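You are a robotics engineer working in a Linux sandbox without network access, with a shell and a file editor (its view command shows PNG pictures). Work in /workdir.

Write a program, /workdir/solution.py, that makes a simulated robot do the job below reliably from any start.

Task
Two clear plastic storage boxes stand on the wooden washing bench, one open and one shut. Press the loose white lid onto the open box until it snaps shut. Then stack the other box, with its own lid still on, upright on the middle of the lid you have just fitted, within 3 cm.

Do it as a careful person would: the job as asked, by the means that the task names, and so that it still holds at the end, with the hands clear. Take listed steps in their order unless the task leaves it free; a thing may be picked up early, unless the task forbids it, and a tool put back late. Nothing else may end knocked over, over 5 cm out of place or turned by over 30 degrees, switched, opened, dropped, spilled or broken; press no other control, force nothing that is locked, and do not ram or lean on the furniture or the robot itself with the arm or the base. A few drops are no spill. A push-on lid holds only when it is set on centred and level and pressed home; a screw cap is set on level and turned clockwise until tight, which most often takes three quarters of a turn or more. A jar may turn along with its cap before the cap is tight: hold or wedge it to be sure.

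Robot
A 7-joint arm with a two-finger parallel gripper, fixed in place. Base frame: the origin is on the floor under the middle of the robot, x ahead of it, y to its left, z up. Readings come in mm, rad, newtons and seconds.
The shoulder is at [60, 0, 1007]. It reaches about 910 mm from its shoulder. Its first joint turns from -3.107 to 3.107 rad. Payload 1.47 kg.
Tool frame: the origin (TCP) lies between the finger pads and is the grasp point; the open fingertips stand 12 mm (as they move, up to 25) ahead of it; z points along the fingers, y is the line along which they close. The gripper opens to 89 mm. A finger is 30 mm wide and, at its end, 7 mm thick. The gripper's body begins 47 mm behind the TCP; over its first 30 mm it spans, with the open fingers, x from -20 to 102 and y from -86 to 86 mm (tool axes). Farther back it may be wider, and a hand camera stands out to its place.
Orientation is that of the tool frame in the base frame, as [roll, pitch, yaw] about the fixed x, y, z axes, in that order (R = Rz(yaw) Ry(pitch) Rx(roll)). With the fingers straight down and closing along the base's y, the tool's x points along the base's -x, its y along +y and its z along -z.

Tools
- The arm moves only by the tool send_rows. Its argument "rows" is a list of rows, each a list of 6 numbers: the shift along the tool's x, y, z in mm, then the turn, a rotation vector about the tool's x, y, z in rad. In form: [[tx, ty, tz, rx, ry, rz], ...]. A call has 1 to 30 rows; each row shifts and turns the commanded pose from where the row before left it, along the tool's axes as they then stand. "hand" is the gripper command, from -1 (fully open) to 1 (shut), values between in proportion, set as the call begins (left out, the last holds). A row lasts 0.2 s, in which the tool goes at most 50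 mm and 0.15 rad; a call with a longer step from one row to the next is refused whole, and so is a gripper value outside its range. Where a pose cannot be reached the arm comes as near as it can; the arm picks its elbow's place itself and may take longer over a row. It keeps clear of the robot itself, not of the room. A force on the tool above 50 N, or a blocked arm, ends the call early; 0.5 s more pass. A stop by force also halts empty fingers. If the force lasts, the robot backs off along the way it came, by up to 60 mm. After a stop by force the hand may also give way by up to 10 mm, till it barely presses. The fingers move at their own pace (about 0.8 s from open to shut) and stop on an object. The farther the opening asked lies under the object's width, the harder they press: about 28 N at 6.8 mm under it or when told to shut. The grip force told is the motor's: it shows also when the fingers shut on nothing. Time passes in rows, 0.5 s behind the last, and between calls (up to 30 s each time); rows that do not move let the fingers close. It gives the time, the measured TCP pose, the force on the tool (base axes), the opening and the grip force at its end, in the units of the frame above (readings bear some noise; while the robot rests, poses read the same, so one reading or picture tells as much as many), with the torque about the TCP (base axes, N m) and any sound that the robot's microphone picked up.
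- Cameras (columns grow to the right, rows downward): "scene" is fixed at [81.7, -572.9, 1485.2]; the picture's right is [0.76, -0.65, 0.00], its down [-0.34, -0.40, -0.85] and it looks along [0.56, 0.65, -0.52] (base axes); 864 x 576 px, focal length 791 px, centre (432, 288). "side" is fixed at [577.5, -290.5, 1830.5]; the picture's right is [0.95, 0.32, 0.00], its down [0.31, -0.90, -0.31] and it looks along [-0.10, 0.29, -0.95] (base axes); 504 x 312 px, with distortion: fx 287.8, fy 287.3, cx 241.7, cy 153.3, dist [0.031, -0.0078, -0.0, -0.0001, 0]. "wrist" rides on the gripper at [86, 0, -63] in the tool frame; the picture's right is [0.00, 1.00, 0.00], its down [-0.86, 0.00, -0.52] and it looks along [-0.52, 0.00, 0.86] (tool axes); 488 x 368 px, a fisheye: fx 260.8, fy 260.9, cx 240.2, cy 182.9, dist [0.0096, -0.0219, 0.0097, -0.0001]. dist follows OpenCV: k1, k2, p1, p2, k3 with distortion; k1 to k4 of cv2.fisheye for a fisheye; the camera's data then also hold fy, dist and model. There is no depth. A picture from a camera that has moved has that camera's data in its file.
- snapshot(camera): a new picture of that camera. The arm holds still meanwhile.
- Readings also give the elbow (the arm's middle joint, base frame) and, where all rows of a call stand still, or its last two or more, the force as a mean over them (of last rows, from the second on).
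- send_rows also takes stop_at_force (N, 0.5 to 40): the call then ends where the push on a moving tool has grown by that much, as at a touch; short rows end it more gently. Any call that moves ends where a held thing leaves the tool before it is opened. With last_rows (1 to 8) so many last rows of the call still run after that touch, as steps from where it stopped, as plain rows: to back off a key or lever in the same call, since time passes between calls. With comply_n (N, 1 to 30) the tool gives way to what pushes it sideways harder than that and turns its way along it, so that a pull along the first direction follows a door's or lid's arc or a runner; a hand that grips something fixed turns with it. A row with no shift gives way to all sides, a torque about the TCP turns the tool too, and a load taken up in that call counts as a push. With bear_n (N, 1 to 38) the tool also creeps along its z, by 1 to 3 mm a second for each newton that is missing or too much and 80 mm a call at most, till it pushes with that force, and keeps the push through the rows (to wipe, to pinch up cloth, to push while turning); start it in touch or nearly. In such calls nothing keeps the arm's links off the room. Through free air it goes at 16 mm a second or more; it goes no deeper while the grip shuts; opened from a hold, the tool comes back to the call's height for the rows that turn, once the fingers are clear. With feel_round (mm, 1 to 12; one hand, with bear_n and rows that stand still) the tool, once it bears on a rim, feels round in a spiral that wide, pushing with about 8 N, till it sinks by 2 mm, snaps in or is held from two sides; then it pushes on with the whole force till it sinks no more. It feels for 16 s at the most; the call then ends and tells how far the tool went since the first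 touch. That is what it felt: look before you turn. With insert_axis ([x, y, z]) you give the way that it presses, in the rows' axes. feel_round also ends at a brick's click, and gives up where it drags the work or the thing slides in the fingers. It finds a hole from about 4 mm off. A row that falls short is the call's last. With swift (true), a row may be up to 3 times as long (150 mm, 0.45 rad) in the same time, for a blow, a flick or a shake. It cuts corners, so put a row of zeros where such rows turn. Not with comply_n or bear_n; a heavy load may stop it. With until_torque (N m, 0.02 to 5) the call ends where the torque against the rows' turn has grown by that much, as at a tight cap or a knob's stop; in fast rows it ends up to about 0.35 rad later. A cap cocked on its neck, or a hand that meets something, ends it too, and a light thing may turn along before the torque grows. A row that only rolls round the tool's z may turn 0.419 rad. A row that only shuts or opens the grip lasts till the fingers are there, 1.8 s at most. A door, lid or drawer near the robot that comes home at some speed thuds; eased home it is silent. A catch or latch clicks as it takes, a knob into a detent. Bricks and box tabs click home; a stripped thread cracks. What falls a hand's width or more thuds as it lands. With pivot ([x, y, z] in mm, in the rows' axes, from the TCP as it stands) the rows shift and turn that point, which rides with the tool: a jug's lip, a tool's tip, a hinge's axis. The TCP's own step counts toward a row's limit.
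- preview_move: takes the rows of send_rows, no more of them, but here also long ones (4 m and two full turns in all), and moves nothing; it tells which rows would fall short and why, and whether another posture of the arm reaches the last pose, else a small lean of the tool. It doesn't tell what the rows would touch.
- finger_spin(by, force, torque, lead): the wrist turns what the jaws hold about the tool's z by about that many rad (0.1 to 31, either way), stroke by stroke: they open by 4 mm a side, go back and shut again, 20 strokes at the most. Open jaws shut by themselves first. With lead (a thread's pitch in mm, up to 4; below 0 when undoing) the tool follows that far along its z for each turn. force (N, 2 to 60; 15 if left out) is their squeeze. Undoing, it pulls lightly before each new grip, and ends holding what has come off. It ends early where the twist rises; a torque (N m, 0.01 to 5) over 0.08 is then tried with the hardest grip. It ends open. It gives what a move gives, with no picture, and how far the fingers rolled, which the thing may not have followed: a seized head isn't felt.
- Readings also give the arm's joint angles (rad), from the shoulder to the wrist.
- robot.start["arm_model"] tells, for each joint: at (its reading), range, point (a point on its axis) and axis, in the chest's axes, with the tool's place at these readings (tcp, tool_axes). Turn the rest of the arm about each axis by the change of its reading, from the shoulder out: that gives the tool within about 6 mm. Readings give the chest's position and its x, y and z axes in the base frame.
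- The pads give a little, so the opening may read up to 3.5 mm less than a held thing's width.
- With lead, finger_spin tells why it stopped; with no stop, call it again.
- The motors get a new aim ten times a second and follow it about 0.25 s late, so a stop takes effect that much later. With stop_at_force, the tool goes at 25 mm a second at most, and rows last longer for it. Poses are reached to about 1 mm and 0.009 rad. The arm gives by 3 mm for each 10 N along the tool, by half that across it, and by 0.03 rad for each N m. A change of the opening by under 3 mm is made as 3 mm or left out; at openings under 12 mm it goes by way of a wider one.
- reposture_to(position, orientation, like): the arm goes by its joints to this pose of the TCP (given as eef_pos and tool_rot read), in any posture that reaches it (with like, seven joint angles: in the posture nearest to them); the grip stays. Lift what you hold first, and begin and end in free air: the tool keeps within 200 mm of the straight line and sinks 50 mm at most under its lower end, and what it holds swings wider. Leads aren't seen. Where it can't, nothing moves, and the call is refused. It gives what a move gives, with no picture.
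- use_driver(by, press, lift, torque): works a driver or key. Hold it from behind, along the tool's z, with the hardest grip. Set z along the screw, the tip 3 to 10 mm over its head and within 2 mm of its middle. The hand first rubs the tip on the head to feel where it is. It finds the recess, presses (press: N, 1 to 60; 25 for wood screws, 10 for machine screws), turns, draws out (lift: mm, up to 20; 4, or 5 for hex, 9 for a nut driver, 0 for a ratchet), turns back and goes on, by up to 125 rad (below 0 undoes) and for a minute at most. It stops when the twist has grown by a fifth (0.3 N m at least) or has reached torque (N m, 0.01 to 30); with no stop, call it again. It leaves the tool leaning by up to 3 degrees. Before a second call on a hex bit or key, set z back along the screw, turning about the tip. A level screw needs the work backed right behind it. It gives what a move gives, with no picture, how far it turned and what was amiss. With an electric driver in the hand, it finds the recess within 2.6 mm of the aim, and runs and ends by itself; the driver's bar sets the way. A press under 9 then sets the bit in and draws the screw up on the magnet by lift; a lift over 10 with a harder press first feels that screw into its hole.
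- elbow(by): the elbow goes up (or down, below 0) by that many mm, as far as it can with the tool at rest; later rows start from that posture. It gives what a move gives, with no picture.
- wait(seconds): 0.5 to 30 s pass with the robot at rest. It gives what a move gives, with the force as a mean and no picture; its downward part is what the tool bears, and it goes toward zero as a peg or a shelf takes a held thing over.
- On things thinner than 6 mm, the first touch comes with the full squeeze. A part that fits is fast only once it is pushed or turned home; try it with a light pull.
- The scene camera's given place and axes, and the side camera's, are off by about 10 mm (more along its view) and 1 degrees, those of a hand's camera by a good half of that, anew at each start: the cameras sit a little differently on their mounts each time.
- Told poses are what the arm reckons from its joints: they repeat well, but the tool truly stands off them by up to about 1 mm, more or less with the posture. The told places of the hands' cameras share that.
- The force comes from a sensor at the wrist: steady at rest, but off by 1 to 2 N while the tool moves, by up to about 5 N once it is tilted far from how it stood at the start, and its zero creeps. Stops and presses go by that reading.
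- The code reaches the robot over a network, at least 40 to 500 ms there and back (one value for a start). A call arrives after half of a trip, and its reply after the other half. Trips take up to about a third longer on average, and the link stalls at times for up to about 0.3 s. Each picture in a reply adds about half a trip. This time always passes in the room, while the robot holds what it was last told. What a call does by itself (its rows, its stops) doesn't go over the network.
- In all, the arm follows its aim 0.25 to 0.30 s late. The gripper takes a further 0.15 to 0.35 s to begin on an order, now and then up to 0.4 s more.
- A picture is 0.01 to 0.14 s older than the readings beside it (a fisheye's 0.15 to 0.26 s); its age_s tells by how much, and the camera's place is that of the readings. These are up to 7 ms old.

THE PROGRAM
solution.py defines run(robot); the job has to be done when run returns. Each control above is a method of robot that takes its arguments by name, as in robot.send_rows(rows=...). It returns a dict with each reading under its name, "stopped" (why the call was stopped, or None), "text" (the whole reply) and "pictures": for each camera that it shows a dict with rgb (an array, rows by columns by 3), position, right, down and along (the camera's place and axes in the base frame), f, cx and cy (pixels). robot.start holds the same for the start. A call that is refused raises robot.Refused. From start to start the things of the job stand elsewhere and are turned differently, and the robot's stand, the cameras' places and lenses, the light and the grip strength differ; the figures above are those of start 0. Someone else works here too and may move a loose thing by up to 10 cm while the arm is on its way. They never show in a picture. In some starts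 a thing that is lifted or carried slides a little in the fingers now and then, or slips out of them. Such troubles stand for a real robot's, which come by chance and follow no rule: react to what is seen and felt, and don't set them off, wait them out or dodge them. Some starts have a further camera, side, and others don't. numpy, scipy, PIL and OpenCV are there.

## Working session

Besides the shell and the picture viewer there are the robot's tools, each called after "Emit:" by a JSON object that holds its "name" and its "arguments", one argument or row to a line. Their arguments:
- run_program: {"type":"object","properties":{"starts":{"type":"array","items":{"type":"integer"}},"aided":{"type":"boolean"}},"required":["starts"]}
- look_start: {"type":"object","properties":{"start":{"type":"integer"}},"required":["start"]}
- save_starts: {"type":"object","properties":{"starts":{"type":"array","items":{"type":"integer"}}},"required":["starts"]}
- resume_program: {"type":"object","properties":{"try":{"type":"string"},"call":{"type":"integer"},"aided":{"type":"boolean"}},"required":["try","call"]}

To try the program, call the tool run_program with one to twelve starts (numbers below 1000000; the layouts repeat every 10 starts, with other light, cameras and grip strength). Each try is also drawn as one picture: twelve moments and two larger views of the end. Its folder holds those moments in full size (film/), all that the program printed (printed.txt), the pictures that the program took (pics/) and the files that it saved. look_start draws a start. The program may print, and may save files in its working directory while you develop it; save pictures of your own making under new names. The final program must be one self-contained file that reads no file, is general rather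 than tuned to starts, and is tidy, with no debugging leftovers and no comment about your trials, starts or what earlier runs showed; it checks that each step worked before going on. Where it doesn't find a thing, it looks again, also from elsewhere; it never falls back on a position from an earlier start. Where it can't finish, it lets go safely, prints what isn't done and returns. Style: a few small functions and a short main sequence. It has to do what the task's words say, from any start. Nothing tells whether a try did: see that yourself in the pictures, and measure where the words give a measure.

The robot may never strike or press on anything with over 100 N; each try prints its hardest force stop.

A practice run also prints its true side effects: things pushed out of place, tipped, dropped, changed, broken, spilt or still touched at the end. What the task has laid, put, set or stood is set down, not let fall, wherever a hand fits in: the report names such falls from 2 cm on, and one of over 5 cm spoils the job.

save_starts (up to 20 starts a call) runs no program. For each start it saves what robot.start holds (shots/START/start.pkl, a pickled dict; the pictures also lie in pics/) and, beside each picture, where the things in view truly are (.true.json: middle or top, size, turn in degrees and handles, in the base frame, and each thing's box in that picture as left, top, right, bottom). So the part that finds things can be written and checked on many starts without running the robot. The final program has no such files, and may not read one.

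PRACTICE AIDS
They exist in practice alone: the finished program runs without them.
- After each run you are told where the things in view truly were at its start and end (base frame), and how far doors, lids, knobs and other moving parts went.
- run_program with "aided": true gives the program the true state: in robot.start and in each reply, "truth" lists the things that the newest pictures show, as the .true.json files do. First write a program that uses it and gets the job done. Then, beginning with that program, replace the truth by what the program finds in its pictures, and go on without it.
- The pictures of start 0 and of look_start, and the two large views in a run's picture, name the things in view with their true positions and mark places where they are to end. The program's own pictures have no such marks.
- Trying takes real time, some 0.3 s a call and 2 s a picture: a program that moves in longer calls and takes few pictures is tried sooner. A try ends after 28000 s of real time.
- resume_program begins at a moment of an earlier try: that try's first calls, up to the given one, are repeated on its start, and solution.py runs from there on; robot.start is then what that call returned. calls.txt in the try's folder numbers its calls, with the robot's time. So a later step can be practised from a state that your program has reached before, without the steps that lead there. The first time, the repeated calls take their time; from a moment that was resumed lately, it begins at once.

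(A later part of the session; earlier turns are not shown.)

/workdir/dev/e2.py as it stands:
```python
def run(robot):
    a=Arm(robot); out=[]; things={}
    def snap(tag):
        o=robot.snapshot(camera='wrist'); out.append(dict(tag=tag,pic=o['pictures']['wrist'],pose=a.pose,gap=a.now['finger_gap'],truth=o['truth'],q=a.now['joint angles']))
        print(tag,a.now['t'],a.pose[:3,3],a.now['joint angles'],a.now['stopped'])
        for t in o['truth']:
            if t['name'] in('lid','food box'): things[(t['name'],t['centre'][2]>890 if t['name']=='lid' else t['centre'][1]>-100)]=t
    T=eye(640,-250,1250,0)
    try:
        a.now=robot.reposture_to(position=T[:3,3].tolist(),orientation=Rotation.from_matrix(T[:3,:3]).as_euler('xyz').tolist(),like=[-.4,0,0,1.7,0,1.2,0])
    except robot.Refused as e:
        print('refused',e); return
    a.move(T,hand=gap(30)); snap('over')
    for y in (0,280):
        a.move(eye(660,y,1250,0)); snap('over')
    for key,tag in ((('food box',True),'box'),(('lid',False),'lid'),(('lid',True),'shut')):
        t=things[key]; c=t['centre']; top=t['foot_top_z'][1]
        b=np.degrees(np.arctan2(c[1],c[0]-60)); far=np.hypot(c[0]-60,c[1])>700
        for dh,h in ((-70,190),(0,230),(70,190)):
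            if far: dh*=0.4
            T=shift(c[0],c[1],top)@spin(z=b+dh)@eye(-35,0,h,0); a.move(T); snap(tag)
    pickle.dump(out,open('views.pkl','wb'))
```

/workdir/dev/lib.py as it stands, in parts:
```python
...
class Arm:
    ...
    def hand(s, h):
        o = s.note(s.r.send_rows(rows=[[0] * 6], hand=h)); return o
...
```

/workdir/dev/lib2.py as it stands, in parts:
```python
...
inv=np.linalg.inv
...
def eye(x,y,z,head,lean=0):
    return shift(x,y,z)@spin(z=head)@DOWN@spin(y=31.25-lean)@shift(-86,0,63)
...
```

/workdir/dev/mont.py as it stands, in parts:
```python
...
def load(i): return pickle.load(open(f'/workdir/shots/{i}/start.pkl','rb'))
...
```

View /workdir/dev/t.png

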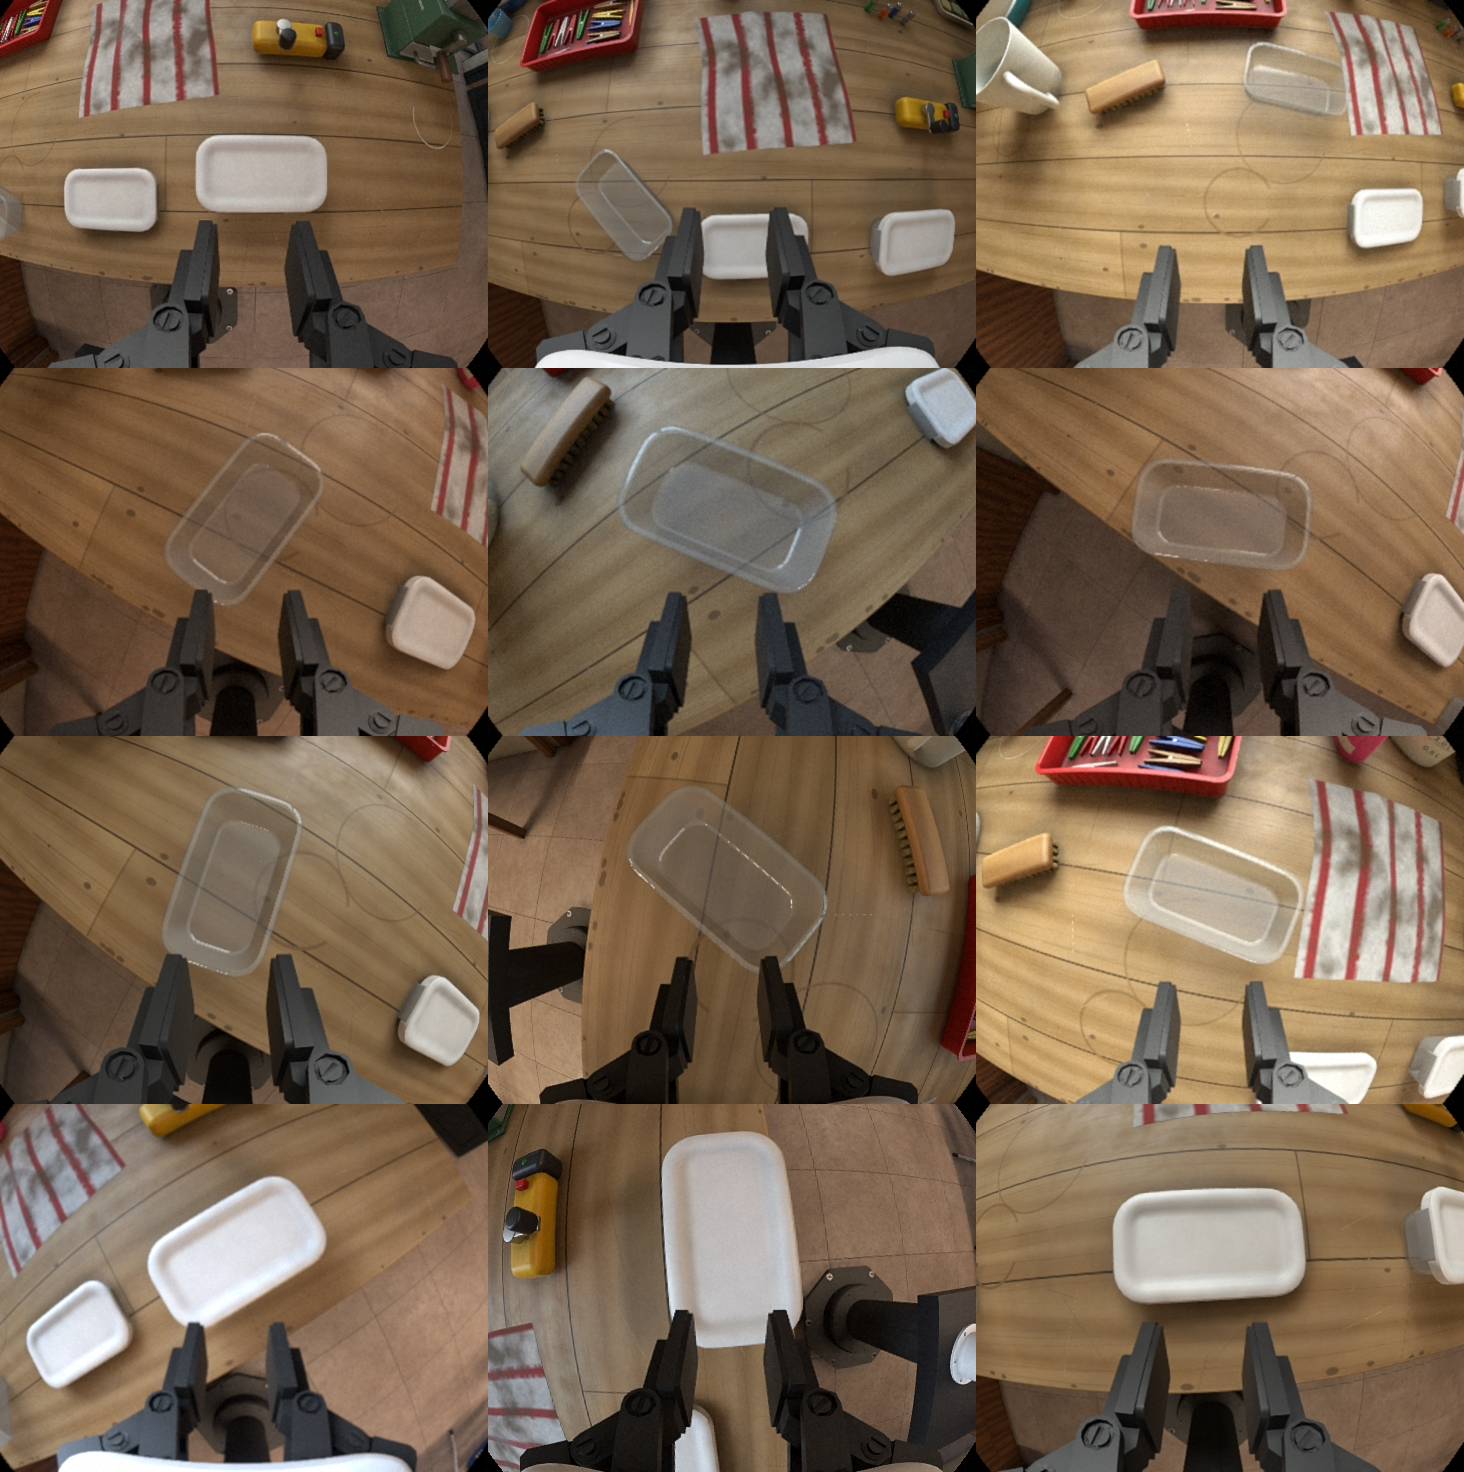

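```bash
cd /workdir; cat > dev/geo.py <<'E'
import cv2
import numpy as np
from numpy.linalg import inv, norm
from scipy.optimize import least_squares
from scipy.spatial.transform import Rotation

BENCH = 850.0                    # height of the bench top
BOX_TOP = BENCH + 61.0           # rim of a box that stands on the bench
SHUT = BENCH + 59.4              # middle of a lid that is snapped onto such a box
LOOSE = BENCH + 13.0             # middle of a lid that lies on the bench
# Outlines: rings of (half length, half width, corner radius, height) about a thing's own frame.
LID = ((85.0, 49.0, 24.0, -8.5), (85.0, 49.0, 24.0, 5.5), (82.5, 46.5, 21.5, 8.5))
RIM = ((81.0, 45.0, 20.0, 0.0), (81.0, 45.0, 20.0, -2.0))


# ---------------------------------------------------------------- poses

def frame(place=(0, 0, 0), turn=(0, 0, 0)):
    pose = np.eye(4)
    pose[:3, :3], pose[:3, 3] = Rotation.from_rotvec(turn).as_matrix(), place
    return pose


def shift(x=0.0, y=0.0, z=0.0):
    return frame((x, y, z))


def spin(x=0.0, y=0.0, z=0.0):
    return frame(turn=np.radians((x, y, z)))


def rotvec(pose):
    return Rotation.from_matrix(pose[:3, :3]).as_rotvec()


def apply(pose, points):
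    return points @ pose[:3, :3].T + pose[:3, 3]


def wrap(angle):
    return (angle + 180) % 360 - 180


def heading(pose):
    return np.degrees(np.arctan2(pose[1, 0], pose[0, 0]))


def bearing(pose):
    return np.degrees(np.arctan2(pose[1, 3], pose[0, 3] - 60))


def radius(pose):
    return np.hypot(pose[0, 3] - 60, pose[1, 3])


def tilt(pose):
    return np.degrees(np.arccos(min(1.0, pose[2, 2])))


def apart(a, b):
    return norm(a[:2, 3] - b[:2, 3])


def level(pose, z):
    return shift(*pose[:2, 3], z) @ spin(z=heading(pose))
E
cat > dev/vis.py <<'E'


# ---------------------------------------------------------------- seeing

def camera_pose(picture):
    pose = shift(*picture["position"])
    axes = np.column_stack([picture[k] for k in ("right", "down", "along")])
    pose[:3, :3] = Rotation.from_matrix(axes).as_matrix()
    return pose


def outline(rings, spacing=5.0):
    """Points [ring, station, xyz] round a rounded rectangle, and the outward normal at each station."""
    a, b, r, _ = rings[0]
    along = np.linspace(-1, 1, int(2 * (a - r) / spacing) + 2)[1:-1]
    across = np.linspace(-1, 1, int(2 * (b - r) / spacing) + 2)[1:-1]
    arc = np.linspace(0, np.pi / 2, int(1.57 * r / spacing) + 2)
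    half = ([(1, v, 0) for v in across] + [(1, 1, t) for t in arc]
            + [(-u, 1, np.pi / 2) for u in along] + [(-1, 1, np.pi / 2 + t) for t in arc])
    u, v, t = np.array(half + [(-u, -v, t + np.pi) for u, v, t in half]).T
    points = [np.column_stack([u * (a - r) + r * np.cos(t), v * (b - r) + r * np.sin(t), 0 * t + z])
              for a, b, r, z in rings]
    return np.array(points), np.column_stack([np.cos(t), np.sin(t), 0 * t])


def sample(image, pixels):
    flat = pixels.reshape(len(pixels), -1, 2).astype(np.float32)
    return cv2.remap(image, flat, None, cv2.INTER_LINEAR).reshape(pixels.shape[:-1] + image.shape[2:])


class View:
    """A picture of the wrist camera. `fix` is the camera's true place, seen from its told place."""

    def __init__(self, picture, tool, gap, fix):
        self.picture, self.tool, self.told, self.fix = picture, tool, camera_pose(picture), fix
        self.rgb = picture["rgb"].astype(np.float32)
        self.log = np.log(self.rgb + 12)
        self.blueness = self.log[..., 2] - 0.7 * self.log[..., 0]
        rows, cols = np.indices(self.blueness.shape)
        self.free = (np.hypot(cols - picture["cx"], rows - picture["cy"]) < 1.02 * picture["f"]).astype(np.uint8)
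        self.free[[0, -1]] = self.free[:, [0, -1]] = 0
        for levels in (((25, gap / 2 + 7), (-22, gap / 2 + 20)), ((-22, gap / 2 + 20), (-47, 75))):
            self.hide(apply(tool, np.array([(x, s * y, z) for z, y in levels for x in (-16, 16) for s in (-1, 1)])),
                      14 if np.allclose(fix, np.eye(4)) else 6)

    def hide(self, points, margin):
        hull = cv2.convexHull(np.int32(self.project(points).reshape(-1, 2)))
        cv2.fillConvexPoly(self.free, hull, 0)
        cv2.polylines(self.free, [hull], True, 0, 2 * margin)

    def project(self, points, fix=None):
        pic = self.picture
        p = apply(inv(self.told @ (self.fix if fix is None else fix)), points)
        off = np.hypot(p[..., 0], p[..., 1]) + 1e-9
        angle = np.arctan2(off, p[..., 2])
        bent = angle * (1 + sum(k * np.minimum(angle, 1.3) ** (2 * i + 2) for i, k in enumerate(pic["dist"])))
        return p[..., :2] * (bent / off)[..., None] * (pic["f"], pic["fy"]) + (pic["cx"], pic["cy"])

    def shows(self, pixels):
        return sample(self.free * np.uint8(255), pixels) == 255


def edges(view, rings, pose, span):
    """Looks, within `span` pixels of the thing's expected contour, for the step down to the bench.

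    Gives the contour's points (thing's frame), the pixels found, their normals, and how many were in view."""
    points, normals = outline(rings)
    pixels = view.project(apply(pose, points))
    tangent = view.project(apply(pose, points[0] + np.cross((0, 0, 1), normals))) - pixels[0]
    tangent /= norm(tangent, axis=1, keepdims=True)
    out = np.column_stack([-tangent[:, 1], tangent[:, 0]])
    outermost = (pixels * out).sum(2).argmax(0), np.arange(len(out))
    points, pixels = points[outermost], pixels[outermost]
    steps = np.arange(-span - 1.5, span + 2, 0.5)
    grid = (pixels[:, None, None] + steps[:, None, None] * out[:, None, None]
            + np.arange(-2, 3)[:, None] * tangent[:, None, None])
    image = np.sqrt(view.rgb[..., 2]) / 10 if rings is LID else view.blueness
    profile = sample(image, grid).mean(2)
    drop = profile[:, :-4] - profile[:, 4:]
    steps, seen = steps[2:-2], view.shows(grid).all((1, 2))
    best = (drop * (1 - 0.3 * (steps / span) ** 2))[:, 1:-1].argmax(1) + 1
    before, peak, after = (drop[np.arange(len(drop)), best + k] for k in (-1, 0, 1))
    found = steps[best] + np.clip(0.25 * (after - before) / np.maximum(2 * peak - before - after, 1e-6), -0.5, 0.5)
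    good = seen & (peak > 0.04)
    return points[good], (pixels + found[:, None] * out)[good], out[good], seen.sum()


def fit(views, rings, pose, loose=(50, 50, 50, 20, 20, 20), spans=(14, 9, 5, 3, 2), mount=False):
    """Fits a thing's outline to the views; `loose` is how far (mm, degrees) each freedom may plausibly stray.

    With `mount`, the camera's place on the hand is fitted too. Gives the pose, the share of the contour in
    view that lies on an edge, the share of it that is in view, and the camera's fix."""
    scale = np.array(list(loose) + [5, 5, 5, 0.6, 0.6, 0.6] * mount) * ([1, 1, 1] + [np.pi / 180] * 3) * 1 \
        if not mount else np.array(list(loose) + [5, 5, 5, 0.6, 0.6, 0.6]) * np.tile([1, 1, 1] + [np.pi / 180] * 3, 2)
    start, x = pose, np.zeros(len(scale))

    def unpack(x):
        d = x * scale
        return start @ frame(d[:3], d[3:6]), frame(d[6:9], d[9:]) if mount else views[0].fix

    def misses(x):
        pose, fix = unpack(x)
        return np.concatenate([((view.project(apply(pose, points), fix) - pixels) * out).sum(1)
                               for view, (points, pixels, out, _) in zip(views, found)])

    for span in spans:
        found = [edges(view, rings, pose, span) for view in views]
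        x = least_squares(lambda x: np.r_[misses(x), 0.5 * x], x, loss="cauchy", f_scale=span / 5, x_scale="jac",
                          max_nfev=20).x
        pose, fix = unpack(x)
        for view in views:
            view.fix = fix
    seen = sum(f[3] for f in found)
    return pose, (abs(misses(x)) < 1.2).sum() / max(seen, 1), seen / len(views) / len(outline(rings)[1]), fix
E
cat > dev/t1.py <<'E'
import pickle,sys
exec(open('/workdir/dev/geo.py').read()+open('/workdir/dev/vis.py').read())
np.set_printoptions(precision=1, suppress=True, linewidth=170)
D={s:pickle.load(open(f'/workdir/runs/010_start{s}/views.pkl','rb')) for s in range(20,30)}
def truth(d,tag):
    for e in d:
      for t in e['truth']:
        c=t['centre']
        if tag=='box' and t['name']=='food box' and c[1]>-100: return shift(c[0],c[1],BOX_TOP)@spin(z=t['yaw'])
        if tag=='lid' and t['name']=='lid' and c[2]<890: return shift(*c)@spin(z=t['yaw'])
        if tag=='shut' and t['name']=='lid' and c[2]>890: return shift(c[0],c[1],SHUT)@spin(z=t['yaw'])
def mk(d,fix): return [View(e['pic'],e['pose'],e['gap'],fix) for e in d]
def err(T,P):
    E=inv(T)@P; return np.r_[E[:3,3],np.degrees(rotvec(E))]
FLAT=(50,50,.01,.01,.01,20)
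if __name__=='__main__':
  for s,d in D.items():
    M=inv(d[0]['pose'])@camera_pose(d[0]['pic'])
    V=mk(d[9:12]+d[:1],np.eye(4)); T=truth(d[9:],'shut')
    for v in V: pass
    P,q,w,fix=fit(V,LID,T,FLAT,spans=(14,14,9,5,3,2),mount=True)
    print(s,M[:3,3],round(np.degrees(np.arccos(M[2,2])),1),'fix',err(np.eye(4),fix),'shut',err(T,P)[[0,1,5]],round(q,2),round(w,2))
    T=truth(d[6:],'lid');P,q,w,_=fit(mk(d[6:9],fix),LID,T); print('     lid',err(T,P),round(q,2),end='')
    T=truth(d[3:],'box');P,q,w,_=fit(mk(d[3:6],fix),RIM,T,FLAT,spans=(7,4,3,2)); print('  box',err(T,P)[[0,1,5]],round(q,2))
E
time python3 dev/t1.py
```

```text
20 [ 85.8  -0.8 -63.1] 31.1 fix [-7.4  0.4  8.1 -0.1  0.3 -0.1] shut [ 0.8  0.8 -0.3] 0.78 0.76
     lid [ 0.5  1.  -0.9 -2.6  3.4 -0.2] 0.68  box [-1.4  0.5  0.2] 0.78
21 [ 85.5  -0.5 -63.2] 31.1 fix [ 1.9  6.9 -0.7  0.2 -1.4 -0.3] shut [-0.6 -0.7  0.7] 0.75 0.66
     lid [-0.8 -0.5 -0.3  0.6  2.2  0.3] 0.75  box [ 0.4 -0.4  0.4] 0.77
22 [ 85.6  -0.8 -63.1] 31.1 fix [-2.2 -0.4  1.7 -0.  -0.3 -0.5] shut [-0.8  0.2  0.3] 0.77 0.76
     lid [-0.1  0.1  0.6  0.6  3.5  0.2] 0.74  box [ 0.1 -0.5 -0. ] 0.78
23 [ 86.    0.7 -62.7] 31.1 fix [ 1.2 -0.3  6.7  0.2  0.3  0.3] shut [ 1.5 -0.1 -0.6] 0.76 0.72
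     lid [ 2.3  0.1  0.5  0.5  3.9 -0.5] 0.74  box [-0.4 -1.8 -0.4] 0.75
24 [ 85.4   0.6 -62.8] 31.1 fix [-4.5 -3.1  4.8 -0.9 -0.3  0.2] shut [ 1.1  0.  -0.7] 0.8 0.59
     lid [ 1.7  0.2  1.6 -0.3  3.8 -0.7] 0.75  box [ 0.4 -0.8 -0.4] 0.76
25 [ 85.4   0.1 -63. ] 31.1 fix [ 2.4  4.3 18.3  0.1  1.   0. ] shut [-0.1 -0.6 -0.2] 0.76 0.66
     lid [ 0.4 -0.9  0.8 -0.4  3.3 -0.1] 0.76  box [ 1.3 -0.1 -0.1] 0.78
26 [ 86.4  -0.2 -62.5] 31.1 fix [ 0.1 -0.9 -3.1 -0.3  0.6 -0.2] shut [-0.5  0.9  0.8] 0.78 0.68
     lid [0.2 1.1 0.3 0.7 3.5 0.9] 0.75  box [-0.8 -0.7  1.2] 0.79
27 [ 85.5  -0.3 -63.2] 31.1 fix [  0.4 -11.5   1.3  -0.2   0.9   0.6] shut [-0.2  0.  -0.4] 0.77 0.69
     lid [ 0.4 -0.   1.  -0.9  3.5 -0.4] 0.75  box [ 1.5 -0.3 -0.1] 0.63
28 [ 86.5   0.4 -62.4] 31.2 fix [ 0.7  0.3 -9.6  0.   0.5  0.5] shut [ 0.2  0.6 -0.4] 0.78 0.71
     lid [ 0.8  0.4  0.7  0.3  3.3 -0.3] 0.74  box [ 0.6 -0.2 -0.6] 0.79
29 [ 86.9  -0.2 -62.3] 31.1 fix [-0.1  5.5  5.7 -0.5 -0.3 -0.1] shut [-0.5  1.3  0.2] 0.77 0.61
     lid [-0.4  1.1 -0.   0.2  3.4  0.1] 0.74  box [0.6 0.6 0. ] 0.75
real	0m2.838s
user	0m2.826s
sys	0m0.132s
```

```bash
cd /workdir; cat > dev/t2.py <<'E'
exec(open('/workdir/dev/t1.py').read().split("if __name__")[0])
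# joint fit of shape, mounts and poses
from scipy.sparse import lil_matrix
sh=np.array([85,49,28,0.0,5.5,2.5, 81,45,24.])
def rings(sh):
    a,b,r,tp,z1,ins=sh[:6]
    return ((a,b,r,-8.5),(a-tp,b-tp,r-tp,z1),(a-tp-ins,b-tp-ins,r-tp-ins,8.5)),((sh[6],sh[7],sh[8],0.),(sh[6],sh[7],sh[8],-2.))
def run(sh,show=False):
    global LID,RIM
    LID,RIM=rings(sh); qs=[]; R={'lid':[], 'box':[]}
    for s,d in D.items():
        V=mk(d[9:12]+d[:1],np.eye(4)); T=truth(d[9:],'shut')
        P,q,w,fix=fit(V,LID,T,FLAT,spans=(14,14,9,5,3,2),mount=True)
        T2=truth(d[6:],'lid');V2=mk(d[6:9],fix);P2,q2,w,_=fit(V2,LID,T2)
        T3=truth(d[3:],'box');V3=mk(d[3:6],fix);P3,q3,w,_=fit(V3,RIM,T3,FLAT,spans=(7,4,3,2))
        qs.append((q,q2,q3))
        if show: print(s,'fix',err(np.eye(4),fix),'shut',err(T,P)[[0,1,5]],'lid',err(T2,P2),'box',err(T3,P3)[[0,1,5]],np.round(qs[-1],2).tolist())
        for key,VV,rg,PP in(('lid',V[:3],LID,P),('box',V3,RIM,P3)):
            for v in VV:
                p,px,o,_=edges(v,rg,PP,5); m=((px-v.project(apply(PP,p)))*o).sum(1)
                R[key]+=list(zip(abs(p[:,0]),abs(p[:,1]),m))
    if show:
        for k,r in R.items():
            r=np.array(r); ang=np.degrees(np.arctan2(r[:,1],r[:,0])); b=np.digitize(ang,[8,14,18,22,26,30,34,38,44,55,70])
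            print(k,[round(float(np.median(r[b==i,2])),1) if (b==i).any() else None for i in range(12)])
    return np.mean(qs,0)
if __name__=='__main__':
    for r in (26,28,30,32):
        sh[2]=r; sh[8]=r-4; print(r,run(sh).round(3).tolist())
    sh[2]=29; sh[8]=25; run(sh,True)
E
time python3 dev/t2.py
```

```text
26 [0.876, 0.82, 0.876]
28 [0.995, 0.967, 0.973]
30 [0.986, 0.912, 0.899]
32 [0.988, 0.985, 0.954]
20 fix [-7.   0.4  8.1 -0.1  0.2 -0.3] shut [ 0.8  0.8 -0.1] lid [ 0.4  1.1 -0.3  0.2  3.4 -0.1] box [-1.3  0.4  0.3] [1.0, 0.8, 1.0]
21 fix [ 1.9  6.7 -0.8  0.2 -1.4 -0.3] shut [-0.6 -0.6  0.7] lid [-1.  -0.5 -0.1  0.6  2.1  0.4] box [ 0.6 -0.5  0.5] [0.99, 0.99, 1.0]
22 fix [-1.4 -0.9  1.6 -0.2 -0.4 -1.4] shut [-0.8  0.2  1.1] lid [-0.2  0.1  0.5  0.3  3.4  1.1] box [ 0.1 -0.6  0.8] [1.0, 1.0, 0.99]
23 fix [ 1.5 -0.3  6.7  0.2  0.2  0.2] shut [ 1.5 -0.  -0.5] lid [ 2.2  0.2  0.4  0.6  3.7 -0.5] box [-0.4 -1.8 -0.4] [1.0, 1.0, 0.99]
24 fix [-18.2  -4.4   6.    0.1  -0.5  25.7] shut [  1.3  -0.5 -26.2] lid [ -5.3  -9.9  -1.5  15.4  -5.2 -15.3] box [ 0.7 -2.4 -2.2] [0.88, 0.29, 0.15]
25 fix [ 2.5  4.4 18.2  0.2  0.9 -0. ] shut [-0.1 -0.6 -0.1] lid [ 0.3 -0.9  0.7  0.1  3.2 -0.1] box [ 1.2 -0.2 -0. ] [1.0, 1.0, 0.98]
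26 fix [-0.  -0.4 -3.1 -0.2  0.5  0.6] shut [-0.6  0.9  0. ] lid [0.2 1.1 0.3 0.4 3.5 0. ] box [-0.8 -0.7  0.5] [1.0, 1.0, 1.0]
27 fix [ -0.  -11.6   1.3  -0.2   1.    0.9] shut [-0.   0.1 -0.6] lid [ 0.4  0.   0.7 -0.3  3.5 -0.6] box [ 0.1 -0.1 -0.3] [0.99, 1.0, 0.96]
28 fix [ 1.   0.4 -9.7  0.   0.4  0.5] shut [ 0.3  0.5 -0.4] lid [ 0.8  0.4  0.6  0.2  3.3 -0.3] box [ 0.6 -0.2 -0.5] [0.99, 1.0, 1.0]
29 fix [-0.1  5.7  5.8 -0.4 -0.3 -0.1] shut [-0.5  1.3  0.2] lid [-0.4  1.1 -0.   0.   3.3  0.1] box [0.7 0.6 0.1] [1.0, 1.0, 0.96]
lid [0.2, 0.1, -0.2, -0.2, -0.2, -0.2, -0.3, -0.2, -0.0, 0.1, 0.1, 0.1]
box [0.2, -0.0, -0.3, -0.2, -0.2, -0.1, -0.3, -0.4, -0.1, 0.1, 0.1, 0.1]
real	0m11.955s
user	0m11.965s
sys	0m0.160s
```

```bash
cd /workdir; sed -i 's/^LID = .*/LID = ((85.0, 49.0, 28.5, -8.5), (85.0, 49.0, 28.5, 5.5), (82.5, 46.5, 26.0, 8.5))/; s/^RIM = .*/RIM = ((81.0, 45.0, 24.5, 0.0), (81.0, 45.0, 24.5, -2.0))/' dev/geo.py
python3 - <<'E'
s=open('/workdir/dev/vis.py').read()
s=s[:s.index('def fit(')]
s=s.replace("14 if np.allclose(fix, np.eye(4)) else 6","20 if np.allclose(fix, np.eye(4)) else 6")
s+='''def solve(views, found, pose, stray, blur):
    """The pose that best explains the edges found. `stray` tells how far (mm, degrees) each freedom may plausibly
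    be off; six more entries free the camera's place on the hand. Gives the pose, the fix and the misses."""
    scale = np.array(stray) * np.resize([1, 1, 1] + [np.pi / 180] * 3, len(stray))

    def unpack(x):
        d = x * scale
        return pose @ frame(d[:3], d[3:6]), frame(d[6:9], d[9:]) if len(d) > 6 else None

    def misses(x):
        moved, fix = unpack(x)
        return np.concatenate([((view.project(apply(moved, points), fix) - pixels) * out).sum(1)
                               for view, (points, pixels, out, _) in zip(views, found)])

    def cost(x):
        m = misses(x) / blur
        return np.r_[blur * np.sign(m) * np.sqrt(np.log1p(m * m)), x]

    x = least_squares(cost, np.zeros(len(scale)), x_scale="jac", max_nfev=15).x
    return (*unpack(x), misses(x))


def fit(views, rings, pose, stray, spans=(14, 9, 5, 3, 2)):
    """Draws a thing's outline onto the edges in the views. Gives its pose and the share of the visible contour
    that lies on an edge."""
    for span in spans:
        found = [edges(view, rings, pose, span) for view in views]
        pose, _, misses = solve(views, found, pose, stray, span / 5)
    return pose, (abs(misses) < 1.0).sum() / max(sum(f[3] for f in found), 20 * len(views))


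def patches(view, z, around, reach, count):
    """Lid-sized patches on the plane at height z that are greyer than the wood round them, best first."""
    cell = 4.0
    span = np.arange(-reach - 110, reach + 110, cell)
    x, y = np.meshgrid(around[0, 3] + span, around[1, 3] + span)
    pixels = view.project(np.dstack([x, y, 0 * x + z]))
    free = view.shows(pixels).astype(np.float32)
    if not free.any():
        return []
    grey = sample(cv2.blur(view.blueness, (3, 3)), pixels)
    grey = np.clip(grey - np.percentile(grey[free > 0], 35), -0.05, 0.3) * free
    u, v = np.meshgrid(*[np.arange(-27, 28) * cell] * 2)
    scores = []
    for yaw in np.radians(np.arange(0, 180, 7.5)):
        along, across = abs(u * np.cos(yaw) + v * np.sin(yaw)), abs(v * np.cos(yaw) - u * np.sin(yaw))
        beyond = np.hypot(np.maximum(along - 57, 0), np.maximum(across - 21, 0)) - 26
        (inner, seen), (outer, _) = [
            (cv2.filter2D(grey, -1, k) / (cv2.filter2D(free, -1, k) + 1e-3), cv2.filter2D(free, -1, k))
            for k in (np.float32(m / m.sum()) for m in (beyond < -3, (beyond > 3) & (beyond < 18)))]
        scores.append((inner - outer) * np.clip(2.5 * seen - 1.2, 0, 1))
    score, yaws = np.max(scores, 0), 7.5 * np.argmax(scores, 0)
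    score[np.hypot(x - around[0, 3], y - around[1, 3]) > reach] = 0
    found = []
    while len(found) < count and score.max() > 0.04:
        at = np.unravel_index(score.argmax(), score.shape)
        found.append(shift(x[at], y[at], z) @ spin(z=yaws[at]))
        score[np.hypot(x - x[at], y - y[at]) < 70] = 0
    return found


def whiteness(view, pose):
    """How much brighter in blue, and how evenly so, a thing's middle is than what lies round it (as logarithms)."""
    def tones(rings):
        pixels = view.project(apply(pose, outline(rings)[0].reshape(-1, 3)))
        return sample(view.log, pixels)[view.shows(pixels), 2]

    inner, outer = tones(((66, 30, 15, 0), (55, 18, 10, 0), (42, 6, 5, 0))), tones(((105, 69, 45, 0),))
    if min(len(inner), len(outer)) < 10:
        return 0.0, 1.0
    return np.median(inner) - np.percentile(outer, 40), np.subtract(*np.percentile(inner, (90, 10)))
'''
open('/workdir/dev/vis.py','w').write(s)
E
cat > dev/t3.py <<'E'
exec(open('/workdir/dev/t1.py').read().split("if __name__")[0])
import time
FREE=(30,30,30,15,15,15)
for s,d in D.items():
    TT={k:truth(d,k) for k in('box','lid','shut')}
    out=[]
    for v in mk(d[:3],np.eye(4)):
        t0=time.time()
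        for P in patches(v,890,shift(680,v.tool[1,3]),330,6):
            k=[k for k,T in TT.items() if apart(T,P)<60]; k=k[0] if k else '-'
            A,qa=fit([v],LID,P,FREE); B,qb=fit([v],RIM,P,(30,30,30,.01,.01,15),(9,5,3,2))
            w=whiteness(v,P)
            if k!='-' or max(qa,qb)>0.6: out.append(f"{k}:{qa:.2f}/{qb:.2f} z{(B if k=='box' else A)[2,3]:.0f} w{w[0]:.2f},{w[1]:.2f}")
    print(s,' | '.join(sorted(out)))
print(time.time()-t0)
E
python3 dev/t3.py
```

```text
20 -:0.68/0.65 z864 w0.30,0.92 | -:0.69/0.65 z901 w0.30,0.92 | -:0.72/0.64 z878 w0.12,0.91 | -:0.79/0.42 z979 w0.35,0.16 | box:0.95/1.00 z914 w0.31,0.34 | lid:0.93/0.83 z873 w0.86,0.19 | lid:1.00/0.97 z870 w0.86,0.20 | shut:0.61/0.26 z972 w0.90,0.65 | shut:0.95/0.80 z919 w0.99,0.09 | shut:1.00/0.86 z915 w0.85,0.17
21 -:0.53/0.60 z922 w0.17,0.88 | -:0.61/0.53 z878 w0.23,0.57 | -:0.67/0.68 z859 w0.17,0.92 | -:0.68/0.64 z902 w0.29,0.94 | -:0.73/0.73 z901 w1.29,1.30 | box:0.96/1.00 z905 w0.14,0.22 | box:0.97/0.95 z911 w0.17,0.31 | lid:0.51/0.35 z973 w0.68,1.06 | lid:0.92/0.78 z868 w0.87,0.23 | lid:1.00/0.88 z862 w0.90,0.30 | shut:0.92/0.78 z914 w0.93,0.22
22 -:0.65/0.61 z868 w0.32,0.88 | -:0.67/0.61 z905 w0.14,0.87 | -:0.67/0.65 z862 w0.32,0.92 | -:0.75/0.33 z868 w0.66,1.01 | box:0.96/0.97 z910 w0.34,0.24 | lid:0.38/0.42 z961 w0.82,0.97 | lid:0.93/0.83 z868 w0.86,0.17 | lid:1.00/0.98 z866 w0.88,0.20 | shut:0.40/0.65 z966 w0.86,0.83 | shut:0.93/0.82 z914 w0.95,0.10 | shut:1.00/0.88 z911 w0.84,0.21
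23 -:0.63/0.50 z917 w0.29,0.77 | -:0.64/0.61 z902 w0.31,0.91 | -:0.66/0.55 z749 w0.50,0.66 | -:0.66/0.65 z855 w0.15,0.88 | -:0.78/0.80 z904 w1.33,1.04 | lid:0.94/0.80 z871 w0.83,0.21 | lid:0.95/0.89 z874 w0.88,0.26 | shut:0.66/0.59 z971 w0.87,0.80 | shut:0.94/0.89 z918 w0.98,0.08
24 -:0.60/0.50 z874 w0.71,0.96 | -:0.61/0.41 z869 w0.23,1.01 | -:0.61/0.62 z875 w0.17,0.98 | -:0.65/0.39 z930 w0.56,0.18 | -:0.66/0.64 z872 w0.24,0.87 | -:0.70/0.62 z865 w0.30,0.90 | -:0.70/0.70 z876 w-0.03,0.89 | box:0.78/0.59 z914 w0.24,0.32 | lid:0.29/0.31 z978 w0.70,0.96 | lid:0.94/0.83 z873 w0.90,0.23 | lid:1.00/0.97 z869 w0.88,0.26 | shut:0.92/0.78 z915 w0.86,0.15
25 -:0.56/0.60 z919 w0.40,0.95 | -:0.61/0.53 z918 w0.09,0.88 | -:0.64/0.48 z895 w0.29,1.01 | -:0.66/0.60 z885 w0.24,0.94 | -:0.67/0.61 z853 w0.12,1.01 | -:0.71/0.83 z897 w1.19,1.95 | box:0.41/0.74 z763 w0.14,0.30 | lid:0.92/0.64 z878 w0.89,0.19 | lid:0.98/0.93 z886 w0.86,0.25 | shut:0.31/0.29 z923 w0.92,0.56
26 -:0.65/0.62 z859 w0.29,0.95 | -:0.65/0.65 z865 w0.17,0.93 | -:0.68/0.65 z889 w0.28,0.92 | box:0.98/0.46 z912 w0.32,0.23 | lid:0.92/0.82 z857 w0.82,0.07 | lid:0.97/0.94 z862 w0.90,0.09 | shut:0.77/0.49 z906 w0.87,0.84 | shut:0.92/0.84 z904 w0.84,0.12
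27 -:0.54/0.61 z952 w0.09,0.62 | -:0.62/0.35 z950 w0.10,0.22 | -:0.66/0.71 z861 w0.34,0.92 | -:0.68/0.62 z868 w0.30,0.89 | lid:0.94/0.65 z861 w0.89,0.21 | lid:1.00/0.93 z869 w0.84,0.22 | shut:0.53/0.42 z967 w0.92,0.81 | shut:0.93/0.84 z907 w1.06,0.17 | shut:1.00/0.86 z910 w0.90,0.24
28 -:0.61/0.38 z874 w0.10,0.19 | -:0.62/0.68 z865 w0.31,0.89 | -:0.65/0.34 z950 w0.04,0.19 | -:0.65/0.66 z887 w0.31,0.82 | -:0.71/0.68 z863 w0.06,0.84 | -:0.83/0.32 z965 w0.38,0.18 | box:0.40/0.30 z801 w0.24,0.57 | lid:0.46/0.21 z994 w0.39,0.94 | lid:0.94/0.73 z857 w0.84,0.13 | lid:1.00/0.85 z857 w0.89,0.30 | shut:0.38/0.14 z1063 w0.26,0.97 | shut:0.94/0.78 z902 w0.94,0.13
29 -:0.67/0.68 z888 w0.13,0.90 | -:0.68/0.66 z868 w0.25,0.93 | -:0.70/0.65 z918 w0.25,0.89 | -:0.73/0.73 z871 w0.08,0.89 | -:0.76/0.52 z971 w0.14,0.22 | box:0.35/0.32 z888 w0.32,0.44 | box:0.58/0.40 z778 w0.21,0.36 | lid:0.93/0.66 z870 w0.91,0.25 | lid:1.00/0.99 z869 w0.95,0.20 | shut:1.00/0.81 z916 w0.87,0.27
0.6929404735565186
```

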